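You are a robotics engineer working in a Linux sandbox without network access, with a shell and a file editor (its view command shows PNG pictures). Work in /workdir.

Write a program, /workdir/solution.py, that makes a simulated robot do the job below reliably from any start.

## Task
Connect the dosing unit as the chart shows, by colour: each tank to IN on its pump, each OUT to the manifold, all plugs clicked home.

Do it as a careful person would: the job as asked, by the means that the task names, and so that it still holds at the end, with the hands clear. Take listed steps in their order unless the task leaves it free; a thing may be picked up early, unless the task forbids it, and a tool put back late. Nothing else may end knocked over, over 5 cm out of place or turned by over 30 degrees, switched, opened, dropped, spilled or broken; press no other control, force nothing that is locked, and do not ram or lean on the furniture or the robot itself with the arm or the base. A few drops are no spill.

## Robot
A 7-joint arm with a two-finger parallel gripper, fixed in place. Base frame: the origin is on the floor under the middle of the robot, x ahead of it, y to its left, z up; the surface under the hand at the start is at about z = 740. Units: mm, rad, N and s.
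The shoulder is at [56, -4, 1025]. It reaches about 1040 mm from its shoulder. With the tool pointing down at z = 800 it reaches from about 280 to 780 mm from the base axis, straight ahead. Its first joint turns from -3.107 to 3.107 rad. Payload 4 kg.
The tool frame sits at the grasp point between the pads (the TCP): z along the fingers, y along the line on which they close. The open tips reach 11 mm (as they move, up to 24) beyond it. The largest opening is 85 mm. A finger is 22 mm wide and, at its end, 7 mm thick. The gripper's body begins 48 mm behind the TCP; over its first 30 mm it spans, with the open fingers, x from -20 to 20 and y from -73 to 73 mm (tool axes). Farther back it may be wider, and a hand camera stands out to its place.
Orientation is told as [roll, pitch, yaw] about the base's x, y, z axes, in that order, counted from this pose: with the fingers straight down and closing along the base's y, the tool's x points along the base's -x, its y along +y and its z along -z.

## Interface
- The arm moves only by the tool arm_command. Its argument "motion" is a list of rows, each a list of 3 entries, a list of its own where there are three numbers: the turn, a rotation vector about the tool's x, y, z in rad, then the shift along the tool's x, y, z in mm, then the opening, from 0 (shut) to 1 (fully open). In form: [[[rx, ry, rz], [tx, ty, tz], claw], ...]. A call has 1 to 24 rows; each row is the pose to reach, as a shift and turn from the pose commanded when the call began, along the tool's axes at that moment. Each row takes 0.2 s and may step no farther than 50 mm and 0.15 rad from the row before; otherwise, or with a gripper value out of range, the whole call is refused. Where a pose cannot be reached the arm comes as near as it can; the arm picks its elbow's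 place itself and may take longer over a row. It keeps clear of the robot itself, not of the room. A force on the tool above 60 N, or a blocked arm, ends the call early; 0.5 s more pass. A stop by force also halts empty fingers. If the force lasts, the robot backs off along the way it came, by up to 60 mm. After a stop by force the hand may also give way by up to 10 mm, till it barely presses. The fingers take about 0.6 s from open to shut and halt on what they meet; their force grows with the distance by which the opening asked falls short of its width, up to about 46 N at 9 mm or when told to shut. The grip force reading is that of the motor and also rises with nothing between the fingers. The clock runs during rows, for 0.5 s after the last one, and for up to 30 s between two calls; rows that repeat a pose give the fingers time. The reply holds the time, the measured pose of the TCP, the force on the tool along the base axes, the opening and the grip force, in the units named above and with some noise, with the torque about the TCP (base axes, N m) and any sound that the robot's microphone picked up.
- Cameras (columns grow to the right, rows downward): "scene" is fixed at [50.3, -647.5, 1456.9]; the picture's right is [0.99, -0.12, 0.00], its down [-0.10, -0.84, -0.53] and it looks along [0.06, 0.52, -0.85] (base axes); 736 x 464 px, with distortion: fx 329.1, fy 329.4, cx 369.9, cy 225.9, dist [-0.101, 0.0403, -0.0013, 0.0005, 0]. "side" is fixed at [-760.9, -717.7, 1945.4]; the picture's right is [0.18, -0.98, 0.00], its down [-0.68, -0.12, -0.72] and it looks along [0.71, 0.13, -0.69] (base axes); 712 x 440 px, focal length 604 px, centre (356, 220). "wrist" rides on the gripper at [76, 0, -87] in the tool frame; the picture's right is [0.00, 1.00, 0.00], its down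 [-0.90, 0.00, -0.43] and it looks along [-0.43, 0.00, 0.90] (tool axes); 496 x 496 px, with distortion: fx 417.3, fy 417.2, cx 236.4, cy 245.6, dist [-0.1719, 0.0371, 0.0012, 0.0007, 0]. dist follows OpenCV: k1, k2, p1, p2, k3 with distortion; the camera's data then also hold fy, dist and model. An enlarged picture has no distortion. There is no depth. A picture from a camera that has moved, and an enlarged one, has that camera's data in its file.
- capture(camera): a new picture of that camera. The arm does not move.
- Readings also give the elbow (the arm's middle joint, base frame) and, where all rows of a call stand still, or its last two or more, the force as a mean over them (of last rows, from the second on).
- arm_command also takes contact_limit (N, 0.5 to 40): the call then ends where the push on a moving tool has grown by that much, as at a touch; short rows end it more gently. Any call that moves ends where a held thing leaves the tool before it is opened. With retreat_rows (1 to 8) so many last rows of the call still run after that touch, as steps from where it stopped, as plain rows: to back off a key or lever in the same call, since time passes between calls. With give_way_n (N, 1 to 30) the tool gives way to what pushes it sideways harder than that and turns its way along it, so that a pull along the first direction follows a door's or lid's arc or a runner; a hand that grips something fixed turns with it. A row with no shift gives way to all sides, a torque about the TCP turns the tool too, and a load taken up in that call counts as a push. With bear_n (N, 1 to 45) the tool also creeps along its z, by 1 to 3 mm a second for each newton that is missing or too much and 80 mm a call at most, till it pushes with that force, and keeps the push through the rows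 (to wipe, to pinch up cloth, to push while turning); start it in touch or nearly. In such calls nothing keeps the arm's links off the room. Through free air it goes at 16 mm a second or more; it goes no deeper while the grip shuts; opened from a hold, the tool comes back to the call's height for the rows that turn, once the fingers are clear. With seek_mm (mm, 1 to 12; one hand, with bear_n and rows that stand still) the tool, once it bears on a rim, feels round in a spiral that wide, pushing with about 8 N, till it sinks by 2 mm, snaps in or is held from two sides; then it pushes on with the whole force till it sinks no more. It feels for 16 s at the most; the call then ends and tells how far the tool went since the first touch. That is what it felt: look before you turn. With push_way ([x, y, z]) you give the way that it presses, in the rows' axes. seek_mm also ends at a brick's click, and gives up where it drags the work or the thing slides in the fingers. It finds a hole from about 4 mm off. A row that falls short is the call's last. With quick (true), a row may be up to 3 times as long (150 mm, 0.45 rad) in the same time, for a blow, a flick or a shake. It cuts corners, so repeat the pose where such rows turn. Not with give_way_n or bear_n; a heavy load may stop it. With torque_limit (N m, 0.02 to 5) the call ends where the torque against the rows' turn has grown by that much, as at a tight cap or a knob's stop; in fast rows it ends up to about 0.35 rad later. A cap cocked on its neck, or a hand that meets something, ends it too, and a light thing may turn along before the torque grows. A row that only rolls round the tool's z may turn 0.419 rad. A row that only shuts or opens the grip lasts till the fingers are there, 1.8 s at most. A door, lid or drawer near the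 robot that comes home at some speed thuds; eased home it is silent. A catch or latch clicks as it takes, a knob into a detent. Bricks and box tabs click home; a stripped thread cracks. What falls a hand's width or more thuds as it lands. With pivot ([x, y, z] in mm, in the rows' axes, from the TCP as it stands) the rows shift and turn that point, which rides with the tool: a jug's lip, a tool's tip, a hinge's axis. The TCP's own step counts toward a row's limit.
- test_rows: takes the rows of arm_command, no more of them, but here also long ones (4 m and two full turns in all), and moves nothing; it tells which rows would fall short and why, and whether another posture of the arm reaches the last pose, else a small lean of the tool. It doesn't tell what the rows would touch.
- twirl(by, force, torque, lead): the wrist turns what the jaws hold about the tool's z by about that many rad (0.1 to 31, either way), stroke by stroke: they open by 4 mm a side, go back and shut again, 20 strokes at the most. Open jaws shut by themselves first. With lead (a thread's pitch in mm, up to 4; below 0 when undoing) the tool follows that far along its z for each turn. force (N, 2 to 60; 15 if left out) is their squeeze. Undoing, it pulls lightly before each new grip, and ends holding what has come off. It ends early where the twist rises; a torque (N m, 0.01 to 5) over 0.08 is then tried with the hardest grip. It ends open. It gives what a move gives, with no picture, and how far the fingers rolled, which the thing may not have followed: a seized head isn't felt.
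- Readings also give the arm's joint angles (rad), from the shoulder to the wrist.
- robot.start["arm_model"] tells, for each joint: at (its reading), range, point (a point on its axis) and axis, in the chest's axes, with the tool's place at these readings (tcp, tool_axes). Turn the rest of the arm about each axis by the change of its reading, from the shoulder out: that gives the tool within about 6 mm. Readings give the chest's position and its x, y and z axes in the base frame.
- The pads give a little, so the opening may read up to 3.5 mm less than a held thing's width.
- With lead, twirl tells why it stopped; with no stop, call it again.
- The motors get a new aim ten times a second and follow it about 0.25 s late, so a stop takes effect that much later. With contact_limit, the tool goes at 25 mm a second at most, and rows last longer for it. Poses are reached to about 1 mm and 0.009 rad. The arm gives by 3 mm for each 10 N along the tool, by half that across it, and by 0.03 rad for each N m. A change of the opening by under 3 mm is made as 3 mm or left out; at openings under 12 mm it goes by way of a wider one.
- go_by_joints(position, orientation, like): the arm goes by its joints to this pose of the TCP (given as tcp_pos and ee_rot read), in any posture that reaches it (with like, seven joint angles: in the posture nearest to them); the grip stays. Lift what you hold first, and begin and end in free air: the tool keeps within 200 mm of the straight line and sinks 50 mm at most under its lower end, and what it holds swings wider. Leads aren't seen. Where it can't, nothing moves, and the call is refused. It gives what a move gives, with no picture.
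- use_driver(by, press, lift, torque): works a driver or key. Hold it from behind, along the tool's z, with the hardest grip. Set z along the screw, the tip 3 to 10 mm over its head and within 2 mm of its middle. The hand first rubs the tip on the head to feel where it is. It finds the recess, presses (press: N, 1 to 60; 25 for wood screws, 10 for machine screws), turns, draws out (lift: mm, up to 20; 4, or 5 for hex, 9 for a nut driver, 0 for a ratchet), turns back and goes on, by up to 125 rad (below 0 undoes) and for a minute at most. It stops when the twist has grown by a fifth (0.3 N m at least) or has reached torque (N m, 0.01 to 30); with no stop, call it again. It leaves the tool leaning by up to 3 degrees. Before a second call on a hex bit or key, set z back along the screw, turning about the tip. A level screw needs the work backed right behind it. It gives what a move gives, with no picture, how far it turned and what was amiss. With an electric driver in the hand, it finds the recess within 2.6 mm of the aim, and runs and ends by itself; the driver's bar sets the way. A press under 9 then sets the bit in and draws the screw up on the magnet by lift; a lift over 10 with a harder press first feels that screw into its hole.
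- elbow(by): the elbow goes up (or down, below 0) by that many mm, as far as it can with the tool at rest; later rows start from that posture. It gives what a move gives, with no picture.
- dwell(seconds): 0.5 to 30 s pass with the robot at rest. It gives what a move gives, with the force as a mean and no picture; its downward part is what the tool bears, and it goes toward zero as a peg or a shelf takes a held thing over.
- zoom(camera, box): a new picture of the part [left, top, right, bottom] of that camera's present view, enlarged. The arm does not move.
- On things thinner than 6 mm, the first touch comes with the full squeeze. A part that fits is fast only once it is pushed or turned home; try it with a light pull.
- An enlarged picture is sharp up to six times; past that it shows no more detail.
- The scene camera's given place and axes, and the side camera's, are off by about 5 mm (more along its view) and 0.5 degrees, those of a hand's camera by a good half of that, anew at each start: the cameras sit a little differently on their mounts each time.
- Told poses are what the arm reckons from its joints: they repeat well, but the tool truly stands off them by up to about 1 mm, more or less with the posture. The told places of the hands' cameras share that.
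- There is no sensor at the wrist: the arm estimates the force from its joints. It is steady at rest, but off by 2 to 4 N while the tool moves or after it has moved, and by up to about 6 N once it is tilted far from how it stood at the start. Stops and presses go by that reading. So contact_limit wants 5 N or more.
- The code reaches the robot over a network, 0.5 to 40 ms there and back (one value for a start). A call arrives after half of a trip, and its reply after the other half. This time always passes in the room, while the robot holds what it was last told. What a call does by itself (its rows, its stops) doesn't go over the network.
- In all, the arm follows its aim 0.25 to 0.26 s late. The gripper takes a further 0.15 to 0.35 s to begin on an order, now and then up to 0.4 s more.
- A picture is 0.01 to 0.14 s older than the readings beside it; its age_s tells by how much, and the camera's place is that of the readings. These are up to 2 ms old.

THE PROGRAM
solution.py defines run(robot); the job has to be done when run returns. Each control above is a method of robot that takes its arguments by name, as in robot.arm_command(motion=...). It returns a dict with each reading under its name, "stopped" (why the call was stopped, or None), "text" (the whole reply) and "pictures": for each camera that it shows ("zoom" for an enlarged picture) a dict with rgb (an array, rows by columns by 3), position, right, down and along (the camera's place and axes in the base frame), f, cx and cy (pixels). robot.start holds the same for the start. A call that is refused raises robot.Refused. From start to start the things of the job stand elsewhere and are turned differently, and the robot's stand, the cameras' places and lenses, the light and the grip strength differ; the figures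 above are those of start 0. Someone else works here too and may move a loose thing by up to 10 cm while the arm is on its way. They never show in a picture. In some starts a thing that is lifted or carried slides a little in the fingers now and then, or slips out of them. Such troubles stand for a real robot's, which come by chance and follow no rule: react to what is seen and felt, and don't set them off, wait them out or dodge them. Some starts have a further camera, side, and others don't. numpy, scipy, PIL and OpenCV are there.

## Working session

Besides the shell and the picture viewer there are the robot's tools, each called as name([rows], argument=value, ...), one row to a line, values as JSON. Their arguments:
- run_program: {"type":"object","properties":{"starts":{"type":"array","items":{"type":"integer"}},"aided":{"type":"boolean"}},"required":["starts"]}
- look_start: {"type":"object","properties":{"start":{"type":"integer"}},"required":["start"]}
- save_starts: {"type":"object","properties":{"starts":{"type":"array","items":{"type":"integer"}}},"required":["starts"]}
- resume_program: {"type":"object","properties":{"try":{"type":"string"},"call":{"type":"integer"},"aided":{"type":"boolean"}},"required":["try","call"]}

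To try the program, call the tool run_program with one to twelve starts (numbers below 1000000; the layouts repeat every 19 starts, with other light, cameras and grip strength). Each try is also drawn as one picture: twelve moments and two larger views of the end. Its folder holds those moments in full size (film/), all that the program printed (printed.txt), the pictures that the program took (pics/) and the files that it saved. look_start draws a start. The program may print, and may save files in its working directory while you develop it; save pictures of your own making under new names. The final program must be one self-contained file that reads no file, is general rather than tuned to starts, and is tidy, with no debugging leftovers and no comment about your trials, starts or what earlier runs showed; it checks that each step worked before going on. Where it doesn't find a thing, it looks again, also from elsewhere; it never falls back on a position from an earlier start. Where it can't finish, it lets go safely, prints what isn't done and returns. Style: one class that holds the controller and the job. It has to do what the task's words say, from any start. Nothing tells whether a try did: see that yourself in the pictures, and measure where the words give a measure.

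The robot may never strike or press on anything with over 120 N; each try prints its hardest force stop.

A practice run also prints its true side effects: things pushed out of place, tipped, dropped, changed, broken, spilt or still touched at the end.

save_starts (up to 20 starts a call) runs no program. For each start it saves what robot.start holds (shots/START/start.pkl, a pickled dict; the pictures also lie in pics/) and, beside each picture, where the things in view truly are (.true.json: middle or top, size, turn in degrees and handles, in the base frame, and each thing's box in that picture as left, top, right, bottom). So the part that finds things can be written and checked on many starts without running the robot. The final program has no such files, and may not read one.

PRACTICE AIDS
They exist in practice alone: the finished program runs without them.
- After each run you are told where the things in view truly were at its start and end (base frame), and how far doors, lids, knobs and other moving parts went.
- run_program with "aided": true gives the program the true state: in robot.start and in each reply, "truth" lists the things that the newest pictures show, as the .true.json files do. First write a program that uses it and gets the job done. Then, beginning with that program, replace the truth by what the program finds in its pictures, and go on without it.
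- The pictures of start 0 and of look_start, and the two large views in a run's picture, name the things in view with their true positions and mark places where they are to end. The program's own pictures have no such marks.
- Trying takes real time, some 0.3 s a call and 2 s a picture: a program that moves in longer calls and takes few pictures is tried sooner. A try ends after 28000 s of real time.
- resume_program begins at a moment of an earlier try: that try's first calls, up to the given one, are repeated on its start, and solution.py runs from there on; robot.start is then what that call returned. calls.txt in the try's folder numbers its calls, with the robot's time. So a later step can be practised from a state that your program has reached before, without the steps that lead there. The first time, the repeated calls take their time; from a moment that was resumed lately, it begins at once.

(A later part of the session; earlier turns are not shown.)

```bash
cd /workdir; cat src/d_see.py
```

```text
    # ------------------------------------------------------------------ finding plugs and hoses

    def shows(self, picture, points):
        """Whether the points lie in a picture that was taken with open fingers, clear of them."""
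        height, width = picture["any"].shape
        column, row = np.moveaxis(self.project(picture, points), -1, 0)
        behind_finger = ((np.abs(column - picture["cx"]) > 0.26 * picture["f"])
                         & (row > picture["cy"] + 0.1 * picture["f"]))
        return (column > 2) & (column < width - 3) & (row > 2) & (row < height - 15) & ~behind_finger

    def map_points(self):
        rows, columns = np.indices(MAP_SHAPE)
        local = np.dstack([np.dstack([columns, rows]) * MAP_CELL + MAP_CORNER,
                           np.full(MAP_SHAPE, BARREL_RADIUS)])
        return local @ self.unit_axes.T + np.append(self.origin, self.bench)

    def map_cells(self, points):
        return (self.to_unit(points)[..., :2] - MAP_CORNER) / MAP_CELL

    def edge_steps(self, picture, colour, edges, outward, margin):
        """How much the colour drops across edge points; under another hose a point counts less."""
        inside = self.project(picture, edges - margin * outward)
        own = sample(picture["tint"][colour], inside)
        beyond = sample(picture["tint"][colour], self.project(picture, edges + margin * outward))
        return own - beyond + 0.4 * (sample(picture["any"], inside) - own)

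    def sight_frame(self, picture, centres, axes):
        """For plugs in a picture: the cosine between axis and line of sight, the way across the
        plug, the way from its axis to the side that faces the camera, and its axis as seen."""
        sight = unit(centres - self.camera(picture)[0])
        side = unit(np.cross(axes, sight))
        return ((axes * sight).sum(1)[:, None, None], side[:, None], np.cross(axes, side)[:, None],
                np.cross(sight, side)[:, None])

    def outline_match(self, picture, colour, centres, axes, margin):
        """How well barrels of these poses match a picture: colour inside, none outside."""
        slant, side, top, ahead = self.sight_frame(picture, centres, axes)
        centres, axes = centres[:, None], axes[:, None]
        lengths = np.linspace(-0.8, 0.8, 6)[:, None] * BARREL_HALF
        across = np.array([-0.85, -0.75, -0.45, 0.0, 0.45, 0.75, 0.85])[:, None]
        bulge = np.sqrt(1 - across ** 2)
        edges, outward, weights = [], [], []
        for sign in (-1, 1):
            edges += [centres + lengths * axes + sign * BARREL_RADIUS * side,
                      centres + sign * BARREL_HALF * axes
                      + BARREL_RADIUS * (across * side + sign * np.sign(slant) * bulge * top)]
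            outward += [sign * side + 0 * lengths,
                        unit(np.abs(slant) * across * side + sign * bulge * ahead)]
            hidden = (sign * slant[:, 0] < -0.25) & (np.abs(across.T) < 0.7)
            weights += [np.ones((len(centres), len(lengths))), np.where(hidden, 0.0, 0.8)]
        edges, outward, weights = (np.concatenate(v, 1) for v in (edges, outward, weights))
        return (self.edge_steps(picture, colour, edges, outward, margin) * weights).sum(1) / weights.sum(1)

    def rear_match(self, picture, colour, centres, axes, margin, front=True):
        """How well plugs of these poses match a close picture from behind: at the foot of the
        collar, the end of the hose and, with front, the barrel's far rim."""
        slant, side, top, ahead = self.sight_frame(picture, centres, axes)
        arcs = [(-BARREL_HALF, COLLAR_RADIUS, -1, np.linspace(-1.45, 1.45, 13)),
                (-BARREL_HALF - COLLAR_LENGTH, HOSE_RADIUS, 1, np.linspace(-0.9, 0.9, 7)),
                (BARREL_HALF - 0.5, BARREL_RADIUS - 0.1, 1, np.linspace(-0.8, 0.8, 9))]
        edges, outward = [], []
        for length, radius, sign, angles in arcs[:2 + front]:
            across, bulge = np.sin(angles)[:, None], np.cos(angles)[:, None]
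            edges.append((centres + length * axes)[:, None] + radius * (across * side + bulge * top))
            outward.append(sign * unit(slant * across * side + bulge * ahead))
        return self.edge_steps(picture, colour, np.concatenate(edges, 1), np.concatenate(outward, 1),
                               margin).mean(1)

    @staticmethod
    def maximise(score, start, spread, rounds=9, count=160):
        """Random search that narrows in on the best values. The score function gets rows of values
        and how far the search is (0 to 1)."""
        random = np.random.default_rng(0)
        middle, shape = np.array(start, float), np.diag(np.square(spread, dtype=float))
        for progress in np.linspace(0, 1, rounds):
            trials = np.vstack([middle, random.multivariate_normal(middle, shape, count)])
            best = trials[np.argsort(-score(trials, progress))[:count // 8]]
            shape = 0.7 * (best - middle).T @ (best - middle) / len(best) + 0.15 * shape
            middle = best.mean(0)
        return middle

    def fit_plug(self, plug, pictures, reach):
        """The plug's pose that best fits the pictures. From one picture it is taken to lie flat;
        two also give its height and pitch. Its score is that of the worse picture."""
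        free = float(len(pictures) > 1)

        def matches(values, margin):
            axes = heading(values[:, 3], values[:, 4])
            return np.array([self.outline_match(picture, plug.colour, values[:, :3], axes, margin)
                             for picture in pictures])

        values = self.maximise(
            lambda v, progress: (matches(v, 2.4 - 1.4 * progress).mean(0) - 0.3 * v[:, 4] ** 2
                                 - 0.05 * np.maximum(0, self.bench + BARREL_RADIUS - 2 - v[:, 2])),
            [*plug.centre, plug.yaw, 0.0], [reach, reach, 4 * free, 0.15, 0.1 * free], rounds=10)
        return replace(plug, centre=values[:3], axis=heading(values[3], values[4]),
                       score=matches(values[None], 2.2).min())

    def find_plugs(self, picture):
        """The loose plugs that a picture from above shows whole."""
        points = self.map_points()
        pixels, shown = self.project(picture, points).astype(np.float32), self.shows(picture, points)
        seated = np.array([self.on_bench(picture, s.place - BARREL_HALF * self.inward)
                           for s in self.sockets if s.filled]).reshape(-1, 3)
        shifts = np.array([(x, y, 0) for x in range(-8, 9, 2) for y in range(-8, 9, 2)], float)
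        yaws = np.tile(np.arange(18) * np.pi / 18, len(shifts))
        shifts = np.repeat(shifts, 18, axis=0)
        plugs = []
        for colour, tint in enumerate(picture["tint"]):
            thick = cv2.GaussianBlur(cv2.remap(tint, pixels, None, cv2.INTER_LINEAR), (0, 0), 5 / MAP_CELL)
            for spot in points[shown & (thick > 0.45) & (thick == cv2.dilate(thick, np.ones((7, 7))))]:
                match = self.outline_match(picture, colour, spot + shifts, heading(yaws), 2.2)
                best = match.argmax()
                if match[best] < 0.4:
                    continue
                plug = self.fit_plug(Plug(colour, spot + shifts[best], heading(yaws[best])), [picture], 1.5)
                around = plug.centre + 36 * heading(plug.yaw + np.array([-0.3, 0.3, np.pi - 0.3, np.pi + 0.3]))
                necks = plug.centre + np.array([along * plug.axis + across * np.cross(UP, plug.axis)
                                                for along in (-19, 19) for across in (-7, -3.5, 0, 3.5, 7)])
                if (plug.score > 0.5 and self.shows(picture, around).all()
                        and sample(tint, self.project(picture, necks)).mean() < 0.29
                        and (np.linalg.norm(seated - plug.centre, axis=1) > 14).all()
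                        and self.to_unit(plug.centre)[1] > 4):
                    plugs.append(self.point_forward(picture, plug))
        return self.distinct(sorted(plugs, key=lambda plug: -plug.score))

    @staticmethod
    def distinct(plugs):
        """The plugs without those that repeat an earlier one."""
        return [plug for i, plug in enumerate(plugs)
                if all(np.linalg.norm(plug.centre - other.centre) > 13 or other.colour != plug.colour
                       for other in plugs[:i])]

    def on_bench(self, picture, point, height=BARREL_RADIUS):
        """Where a raised point seems to lie in a picture, were it this high over the bench."""
        eye = self.camera(picture)[0]
        return eye + (point - eye) * (self.bench + height - eye[2]) / (point[2] - eye[2])

    def point_forward(self, picture, plug):
        """Turns a found barrel so that its hose is behind it."""
        def hose_behind(option):
            root = option.tail - np.outer([1.5, 2.5, 3.5], option.axis)
            return (self.trace(picture, option, 12)[-1][2].max()
                    + 6 * sample(picture["tint"][plug.colour], self.project(picture, root)).mean())

        return max(plug, replace(plug, axis=-plug.axis), key=hose_behind)

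    def trace(self, picture, plug, steps):
        """Beam search along a plug's hose. For each step it gives the places, headings and scores
        of the best tracks, and for each track the one of the step before that it goes on from."""
        turns = np.linspace(-0.32, 0.32, 11)
        places = (self.on_bench(picture, plug.tail, HOSE_RADIUS + 1)
                  + np.outer([-2, 0, 2], np.cross(UP, plug.axis)))
        yaws, scores, bends = np.full(3, plug.yaw + np.pi), np.zeros(3), np.zeros(3)
        layers = [(places, yaws, scores, np.arange(3))]
        for _ in range(steps):
            parents = np.repeat(np.arange(len(yaws)), len(turns))
            change = np.tile(turns, len(yaws))
            yaws = yaws[parents] + change
            places = places[parents] + TRACE_STEP * heading(yaws)
            probes = places[:, None] + heading(yaws + np.pi / 2)[:, None] * [[-1.6], [0], [1.6]]
            pixels = self.project(picture, probes)
            own = sample(picture["tint"][plug.colour], pixels).mean(1)
            other = sample(picture["any"], pixels).mean(1) - own
            gain = np.where(self.shows(picture, places), 2.2 * own + 1.4 * other - 1.0, -0.1)
            scores = scores[parents] + gain - 3 * change ** 2 - 4 * (change - bends[parents]) ** 2
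            order = np.argsort(-scores)[:1500]
            cells = np.round(np.column_stack([places[order, :2] / 2.5, yaws[order] / 0.13]))
            keep = order[np.sort(np.unique(cells @ [1e8, 1e4, 1], return_index=True)[1])[:260]]
            places, yaws, scores, bends = places[keep], yaws[keep], scores[keep], change[keep]
            layers.append((places, yaws, scores, parents[keep]))
        return layers

    @staticmethod
    def track(layers, index=None):
        """The points of one track of a beam search, by default the best one."""
        index = layers[-1][2].argmax() if index is None else index
        points = []
        for places, _, _, parents in reversed(layers):
            points.append(places[index])
            index = parents[index]
        return np.array(points[::-1])

    def seated_plug(self, socket):
        return Plug(socket.colour, socket.place - BARREL_HALF * self.inward, self.inward)

    def joins(self, picture, plug, ends):
        """For each end that the plug's hose can be followed to: (score, plug, end, hose)."""
        layers = self.trace(picture, plug, int(HOSE_LENGTH / TRACE_STEP) + 8)
        found = []
        for end in ends:
            other = self.seated_plug(end) if isinstance(end, Socket) else end
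            tail = self.on_bench(picture, other.tail, HOSE_RADIUS + 1)
            best = (-np.inf, 0, 0)
            for step in range(len(layers) - 20, len(layers)):
                places, yaws, scores, _ = layers[step]
                total = (scores - (np.linalg.norm(places - tail, axis=1) / 3) ** 2
                         - 6 * wrap(yaws - other.yaw) ** 2) / step
                total -= ((step * TRACE_STEP - HOSE_LENGTH) / 70) ** 2
                best = max(best, (total.max(), step, total.argmax()))
            if best[0] > 0.25:
                found.append((best[0], plug, end, self.track(layers[:best[1] + 1], best[2])))
        return found

    def pair_up(self, plugs, pictures):
        """Gives each plug its hose and what is at its other end: a plug or a filled socket."""
        for colour in range(3):
            own = [plug for plug in plugs if plug.colour == colour]
            sockets = [s for s in self.sockets if s.colour == colour]
            ends = own + [s for s in sockets if s.filled and not s.partner.filled]
            found = [(*join, picture) for plug in own for picture in pictures
                     if self.shows(picture, plug.tail)
                     for join in self.joins(picture, plug, [end for end in ends if end is not plug])]
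            for _, plug, end, hose, picture in sorted(found, key=lambda join: -join[0]):
                if plug in ends and end in ends:
                    ends = [other for other in ends if other not in (plug, end)]
                    pixels = self.project(picture, hose)
                    covered = (sample(picture["any"], pixels) - sample(picture["tint"][colour], pixels)).sum()
                    plug.mate, plug.hose, plug.covered = end, hose, covered
                    if end in own:
                        end.mate, end.hose, end.covered = plug, hose[::-1], covered
            if len(ends) == 2 and len(own) == sum(not s.filled for s in sockets):
                for plug, end in (ends, ends[::-1]):
                    if plug in own:
                        plug.mate = end

    def look_down(self, target, distance):
        """A picture from as nearly straight above the target as the arm can take."""
        return self.look_at(target, [(2 * abs(side) + 4 * slope + 6 * (1 - share), self.facing + side,
                                      slope, share * distance, 0.1)
                                     for side in (0, -0.3, 0.3, -0.7, 0.7)
                                     for slope in (0.0, 0.12, 0.24, 0.36, 0.5)
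                                     for share in (1, 0.9, 0.8)])

    def survey(self, enough, first=None):
        """Views the bench from one place after another till enough of the loose plugs are seen.
        It begins over a given point, else where plugs are expected. Gives the plugs and pictures."""
        stations = [self.from_unit(self.middle + offset, 170, 0) for offset in (-450, -225, 0, 225, 450)]
        spares = [self.from_unit(self.middle + offset, out, 0)
                  for offset, out in ((-110, 240), (-340, 240), (-520, 110), (110, 240), (340, 240), (520, 110))]
        if first is not None:
            first = self.from_unit(self.to_unit(first)[0], 170, 0)
            stations = [first] + sorted(stations + spares, key=lambda s: np.linalg.norm(s - first))[:5]
        else:
            here = self.to_unit(self.pose()[0])[0]
            wanted = {cdist([place], stations).argmin() for place in self.expected}
            order = sorted(range(len(stations)), reverse=bool(here > self.middle))
            stations = [stations[i] for i in sorted(order, key=lambda i: i not in wanted)]
            stations += [spares[i] for i in np.random.default_rng(len(self.setbacks)).permutation(6)[:2]]
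        sightings, plugs, pictures = [], [], []
        for station in stations:
            try:
                picture = self.look_down(station, 500)
            except Trouble:
                continue
            pictures.append(picture)
            eye = self.camera(picture)[0]
            sightings += [(np.linalg.norm(plug.centre[:2] - eye[:2]), plug) for plug in self.find_plugs(picture)]
            plugs = [replace(plug) for plug in
                     self.distinct([plug for _, plug in sorted(sightings, key=lambda seen: seen[0])])]
            self.pair_up(plugs, pictures)
            if enough(plugs):
                break
        if first is None:
            self.expected = [plug.hose.mean(0) for plug in plugs if plug.hose is not None]
        return plugs, pictures

    def loose_end(self, socket, plugs, pictures):
        """Where the hose from a filled socket ends, when no plug could be matched to it."""
        start = self.seated_plug(socket)
        traces = [self.trace(picture, start, int(HOSE_LENGTH / TRACE_STEP))
                  for picture in pictures if self.shows(picture, start.tail)]
        if not traces:
            raise Trouble(f"lost sight of the hose from {socket}")
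        hose = self.track(max(traces, key=lambda layers: layers[-1][2].max()))[::-1]
        axis = unit(hose[0] - hose[4])
        guess = Plug(socket.colour, hose[0] + (BARREL_HALF + COLLAR_LENGTH) * axis + 4 * UP, axis, hose=hose)
        near = [plug for plug in plugs if plug.colour == socket.colour and plug.hose is None
                and np.linalg.norm(plug.centre - guess.centre) < 120]
        return replace(min(near, key=lambda plug: np.linalg.norm(plug.centre - guess.centre), default=guess),
                       mate=socket)

    def recognise(self, plug, plugs):
        """The one of newly seen plugs that is this plug, and the others. A plug that is not seen
        again is looked for anew once; after that it is taken to be hidden."""
        same = min((p for p in plugs if p.colour == plug.colour and p.axis @ plug.axis > 0.7),
                   key=lambda p: np.linalg.norm(p.centre - plug.centre), default=None)
        if same is None or np.linalg.norm(same.centre - plug.centre) > 30:
            if not self.reluctance(plug.centre):
                self.setbacks.append(plug.centre)
                raise Trouble("a plug is no longer where it was seen")
            same = replace(plug, score=0.0)
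        return same, [other for other in plugs if other not in (same, same.mate)]

    def inspect(self, plug):
        """Looks at a plug from straight above; gives it anew, the other plugs and the picture."""
        picture = self.look_down(plug.centre, 330)
        same, others = self.recognise(plug, self.find_plugs(picture))
        return replace(same, mate=plug.mate, hose=plug.hose), others, picture

    def present_camera(self):
        place, axes = self.pose()
        return dict(self.lens, position=place + axes @ self.mount,
                    **{name: axes @ way for name, way in self.camera_axes.items()})

    def zoom_on(self, point, reach):
        """An enlarged picture of what lies within reach of a point."""
        camera = self.present_camera()
        half = self.lens["f"] * reach / np.linalg.norm(point - camera["position"])
        middle = np.clip(self.project(camera, point), half, self.picture_size - half)
        return self.look([int(edge) for edge in (*(middle - half), *(middle + half))])

    def seat_gap(self, socket):
        """How far the plug in a socket stands out from its home; None where none is seen. The
        camera has to look from behind the plug."""
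        picture = self.zoom_on(socket.place - 28 * self.inward, 32)
        gaps = np.arange(-2.0, NIPPLE_LENGTH, 0.2)
        centres = socket.place - np.outer(BARREL_HALF + gaps, self.inward)
        axes = np.tile(self.inward, (len(gaps), 1))
        match = np.max([self.rear_match(picture, socket.colour, centres + shift * self.unit_axes[:, 0],
                                        axes, 0.8, front=False) for shift in np.arange(-1.5, 1.6, 0.5)], axis=0)
        return float(np.median(gaps[match > match.max() - 0.08])) if match.max() > 0.4 else None
```

```bash
cd /workdir; cat src/e_job.py
```

```text
    # ------------------------------------------------------------------ taking hold

    def grip_at(self, point, yaw, lean, width):
        """The grip whose lowest finger edge is at the bench, or level with a raised point's
        underside."""
        axes = hand_axes(yaw, lean)
        corner = np.append(point[:2], max(point[2] - GRIP_LOW, self.bench + 0.7))
        opening = BARREL_OPENING if width > 2 * HOSE_RADIUS else HOSE_OPENING
        place = corner - axes @ [FINGER_HALF * np.sign(lean), 0, self.tip_length(width)]
        return Grip(place, axes, opening, width)

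    def plug_grip(self, plug):
        """The grip with which a plug can be put in."""
        return self.grip_at(plug.centre - GRIP_BACK * heading(plug.yaw), plug.yaw, LEAN, 2 * BARREL_RADIUS)

    def crowding(self, grip, picture, others):
        """The area, in square mm, that hoses and other plugs take of the fingers' way."""
        gaps = np.arange(grip.width / 2 + 3, grip.opening / 2 + FINGER_THICKNESS + 2, 1.5)
        shape = np.array([(x, side * y, self.tip_length(grip.width))
                          for x in np.arange(-15, 15.1, 1.5) for y in gaps for side in (-1, 1)])
        points = shape @ grip.axes.T + grip.place
        points = points[points[:, 2] < points[:, 2].min() + 12] * [1, 1, 0] + (self.bench + 5) * UP
        taken = sample(picture["any"], self.project(picture, points)) > 0.45
        for other in others:
            offsets = (points - other.centre)[:, :2]
            along = np.clip(offsets @ other.axis[:2], -BARREL_HALF - COLLAR_LENGTH, BARREL_HALF + NIPPLE_LENGTH)
            taken |= np.linalg.norm(offsets - np.outer(along, other.axis[:2]), axis=1) < COLLAR_RADIUS
        return taken.sum() * 1.5 ** 2

    def crossed_at(self, plug, picture):
        """How far behind a plug's tip the last hose lies that crosses over it or over the first
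        part of its own hose; 0 if none does."""
        front = plug.centre + np.outer(np.arange(BARREL_HALF + NIPPLE_LENGTH, -24, -TRACE_STEP), plug.axis)
        pixels = self.project(picture, np.vstack([front, self.track(self.trace(picture, plug, 20))]))
        foreign = np.delete(picture["tint"], plug.colour, axis=0).max(0)
        over = sample(cv2.dilate(foreign, np.ones((2, 2))), pixels) > 0.5
        over &= sample(picture["tint"][plug.colour], pixels) < 0.4
        return TRACE_STEP * (np.flatnonzero(over).max(initial=-1) + 1)

    def hand_fits(self, place, axes, opening):
        return self.clearance(self.hand_points(opening) @ axes.T + place) > 4

    def take_hold(self, grip, leeway):
        """Lowers the open fingers till they touch, at most leeway too high, and shuts them."""
        self.slide(grip.place + 12 * UP, grip.axes, step=6, contact_limit=10)
        for _ in range(2):
            self.slide(grip.place - 4 * UP, grip.axes, step=1.5, contact_limit=7)
            rest = self.pose()[0][2] - grip.place[2]
            if rest < 2.5:
                break
        if rest > leeway:
            raise Trouble("the fingers came down on something")
        self.slide(grip.place + (rest + 1.0) * UP, grip.axes)
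        width = self.set_opening(0.0)
        if not grip.width - 3.5 < width < grip.width + 1.5:
            raise Trouble(f"the fingers shut to {width:.1f} mm instead of {grip.width:.0f} mm")

    def let_go(self, opening):
        """Opens the fingers and draws them back along their own line."""
        self.set_opening(opening)
        place, axes = self.aim
        self.slide(place - 35 * axes[:, 2] + 10 * UP, step=12)

    def lift_clear(self):
        """Raises the fingers over all hoses."""
        place = self.aim[0]
        if place[2] < self.bench + 110:
            self.slide(np.append(place[:2], self.bench + 115), step=20)

    def put_down(self):
        """After a setback: lays down what the fingers may hold, and lifts the hand."""
        self.aim = place, axes = self.pose()
        if self.opening == 0:
            _, out, height = self.to_unit(place + axes[:, 2] * self.tip_length(2 * BARREL_RADIUS))
            if self.state["grip_width"] > 3 and height > 15:
                self.slide(place + self.unit_axes[:, 1] * max(0.0, 90 - out), step=5, contact_limit=15)
                self.slide(self.aim[0] - (height - 9) * UP, step=5, contact_limit=8)
            self.let_go(max(self.state["grip_width"] + 7, HOSE_OPENING))
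        self.lift_clear()

    # ------------------------------------------------------------------ putting a plug in

    def held_at(self, grip, plug):
        """A plug's middle and axis in the tool frame of a grip."""
        return grip.axes.T @ (plug.centre - grip.place), grip.axes.T @ heading(plug.yaw)

    def pose_for(self, held, socket, out, up=0.0):
        """The hand's pose that holds the plug on the socket's axis, so far out from home and up."""
        centre, axis = held
        lean = np.clip(np.arctan2(axis[2], -axis[0]), LEAN - 0.12, LEAN + 0.15)
        axes = hand_axes(self.facing, lean)
        tip = centre + (BARREL_HALF + NIPPLE_LENGTH) * axis
        return socket.place + (NIPPLE_LENGTH - out) * self.inward + up * UP - axes @ tip, axes

    def transfer(self, plug, socket, pinned):
        """The hand's poses from a plug on the bench to just before its socket. A plug that lies
        under a hose is first drawn out backward."""
        grip = self.plug_grip(plug)
        held = self.held_at(grip, plug)
        freed = grip.place + 3 * UP - heading(plug.yaw) * (35.0 if pinned else 0.0)
        lifted = (freed + (CARRY_HEIGHT - BARREL_RADIUS) * UP
                  + self.unit_axes[:, 1] * max(0.0, 70 - self.to_unit(plug.centre)[1]))
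        return [(freed, grip.axes), (lifted, grip.axes),
                self.pose_for(held, socket, 60, CARRY_HEIGHT - SOCKET_HEIGHT), self.pose_for(held, socket, 42, 31)]

    def route(self, plug, socket, pinned=False):
        """The planned way that takes a plug from the bench into its socket, or None."""
        grip = self.plug_grip(plug)
        if not self.hand_fits(grip.place, grip.axes, grip.opening):
            return None
        return self.plan([(grip.place + APPROACH_HEIGHT * UP, grip.axes), *self.transfer(plug, socket, pinned),
                          self.pose_for(self.held_at(grip, plug), socket, 0)], pull=0.05)

    def carry(self, poses):
        """Takes what is held through the poses."""
        found = self.plan([self.aim] + poses, first=self.joints())
        if found is None:
            raise Trouble("found no way for the arm")
        self.follow(found[2], 8.0)

    def measure_held(self, held, colour):
        """Finds from a close picture how the plug lies in the fingers."""
        self.settle()
        place, axes = self.pose()
        centre, axis = place + axes @ held[0], axes @ held[1]
        picture = self.zoom_on(centre - 4 * axis, 32)
        side = axes[:, 1]
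        top = np.cross(axis, side)

        def poses(values):
            return (centre + values[:, :3] @ [axis, top, side],
                    unit(axis + values[:, 3:] @ [top, side]))

        def score(values, progress):
            return (self.rear_match(picture, colour, *poses(values), 1.5 - 1.1 * progress)
                    - ((values / [40, 60, 12, 3, 0.3]) ** 2).sum(1))

        fits = np.array([self.maximise(score, [0, rise, 0, pitch, 0], [3, 2.5, 0.5, 0.08, 0.01], rounds=12)
                         for rise, pitch in ((0, 0), (-5, 0), (5, 0), (0, -0.2), (0, 0.2))])
        best = fits[[score(fits, 1.0).argmax()]]
        if score(best, 0.7)[0] < 0.4:
            raise Trouble("the plug is not seen in the fingers")
        if best[0, 0] < -6 or abs(best[0, 3]) > 0.22:
            raise Trouble("the plug has slid too far in the fingers")
        centre, axis = poses(best)
        return axes.T @ (centre[0] - place), axes.T @ axis[0]

    def push(self, nose, home):
        """Pushes the plug straight on, ever harder and rocking it a little about its nose, till it
        clicks. Home is the hand's pose at the click. Gives how far the plug still stands out."""
        target, axes = home[0] + home[1] @ nose, home[1]
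        heard, zero, trim = len(self.sounds), np.array(self.state["force"]), np.zeros(3)
        rocking = [ROCKING * [np.sin(a), 0, np.cos(a)] @ self.unit_axes.T for a in np.arange(8) * np.pi / 4]

        def out():
            place, facing = self.pose()
            return (target - place - facing @ nose) @ self.inward

        def pose(depth, force, tilt=np.zeros(3)):
            facing = cv2.Rodrigues(tilt)[0] @ axes
            return self.loaded((target - depth * self.inward - facing @ nose, facing), nose, force)

        self.drive([pose(depth, np.zeros(3)) for depth in np.linspace(out(), NIPPLE_LENGTH / 2, 8)])
        for force in PUSH_FORCES:
            depth, load = max(out() - 1, -2), force * self.inward + trim
            self.drive([pose(depth, load, tilt) for tilt in rocking] + [pose(depth, load)] * 3)
            if "snap" in " ".join(self.sounds[heard:]) or (force > 12 and out() > NIPPLE_LENGTH - 3):
                break
            felt = self.state["force"] - zero
            trim += 0.5 * (felt - (felt @ self.inward) * self.inward)
        self.drive([pose(out(), share * load) for share in (0.75, 0.5, 0.25, 0.0)])
        return out()

    def insert(self, nominal, socket):
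        """Brings the held plug into the socket, trying beside the aim if it meets the rim."""
        for miss in ((0, 0), (0, 0), (0, 2), (0, -2), (2, 0), (-2, 0)):
            held = self.measure_held(nominal, socket.colour)
            place, axes = self.pose_for(held, socket, 0)
            place = place + self.unit_axes[:, [0, 2]] @ miss
            self.slide(place - (NIPPLE_LENGTH + 16) * self.inward, axes, step=10)
            self.slide(place - (NIPPLE_LENGTH + 5) * self.inward, axes, step=4)
            nose = held[0] + (BARREL_HALF + 0.7 * NIPPLE_LENGTH) * held[1]
            if self.push(nose, (place, axes)) < NIPPLE_LENGTH - 3:
                return
            self.slide(self.aim[0] - 16 * self.inward, step=4)
            self.slide(*self.pose_for(held, socket, 42, 31), step=10)
        raise Trouble(f"the plug would not go into {socket}")

    def connect(self, plug, socket, picture, route):
        """Takes a plug from the bench and puts it into the socket."""
        _, joints, way = route
        self.setbacks.append(plug.centre)
        self.set_opening(BARREL_OPENING)
        self.travel(*way[0][0], joints[0])
        self.settle()
        seen = self.fit_plug(plug, [picture, self.look()], 2.5)
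        if seen.score < 0.5 or np.linalg.norm((seen.centre - plug.centre)[:2]) > 8:
            raise Trouble("a plug is no longer where it was seen")
        grip = self.plug_grip(seen)
        self.slide(grip.place + 50 * UP, grip.axes)
        self.take_hold(grip, 3.5)
        freed, *poses = self.transfer(seen, socket, self.crossed_at(plug, picture) > 0)
        self.slide(self.aim[0] + freed[0] - grip.place, step=10)
        self.carry(poses)
        self.doubtful.append(socket)
        self.insert(self.held_at(grip, seen), socket)
        self.let_go(BARREL_OPENING + 3)
        self.settle()
        gap = self.seat_gap(socket)
        self.lift_clear()
        if gap is not None and gap < SEAT_TOLERANCE:
            socket.filled = socket.home = True
            self.doubtful.remove(socket)
            self.setbacks.clear()

    def press_home(self, socket, gap):
        """Takes a plug that is not quite home by its collar and presses on the back of its barrel."""
        axes = hand_axes(self.facing, LEAN)
        corner = np.array([-FINGER_HALF, 0, self.tip_length(2 * COLLAR_RADIUS)])
        place = socket.place - (2 * BARREL_HALF + gap + 2) * self.inward + UP - axes @ corner
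        found = self.plan([(place - 70 * axes[:, 2], axes), (place, axes), (place + 12 * self.inward, axes)],
                          pull=0.05)
        if found is None:
            raise Trouble(f"{socket} is out of reach")
        self.set_opening(BARREL_OPENING)
        self.travel(place - 70 * axes[:, 2], axes, found[1][0])
        self.slide(place, axes, step=5, contact_limit=10)
        if self.set_opening(0.0) > 2 * COLLAR_RADIUS - 4:
            self.push(corner + axes.T @ self.inward * (2 * BARREL_HALF + 0.7 * NIPPLE_LENGTH),
                      (place + (gap + 2) * self.inward, axes))
        self.let_go(BARREL_OPENING)
        self.lift_clear()

    def check_socket(self):
        """Looks at the nearest doubtful socket: is a plug in it, and home? If it is not, presses it."""
        here = self.to_unit(self.pose()[0])[0]
        socket = min(self.doubtful, key=lambda s: abs(self.to_unit(s.place)[0] - here))
        socket.filled = True
        gap = self.seat_gap(socket) if self.faces(socket) else None
        for turned, steep in ((0.0, 0.75), (0.3, 0.55), (-0.3, 0.9)):
            if gap is None:
                with suppress(Trouble):
                    self.look_at(socket.place, [(3 * abs(side - turned) + 3 * abs(slope - steep) + distance / 500,
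                                                 self.facing + side, slope, distance, 0.05)
                                                for side in (0, -0.3, 0.3) for slope in (0.55, 0.75, 0.9)
                                                for distance in (230, 270)])
                    gap = self.seat_gap(socket)
        socket.filled, socket.home = gap is not None, gap is not None and gap < SEAT_TOLERANCE
        if socket.filled and not socket.home and socket.presses < 4:
            socket.presses += 1
            self.press_home(socket, gap)
        else:
            self.doubtful = [other for other in self.doubtful if other is not socket]

    def faces(self, socket):
        """Whether the camera now has a good close view of a plug in this socket."""
        camera = self.present_camera()
        sight = socket.place - 30 * self.inward - camera["position"]
        return (self.opening == FULL_OPENING and np.linalg.norm(sight) < 300
                and 0.45 < unit(sight) @ self.inward < 0.85 and abs(unit(sight) @ camera["right"]) < 0.24
                and abs(unit(sight) @ camera["down"]) < 0.35)
```

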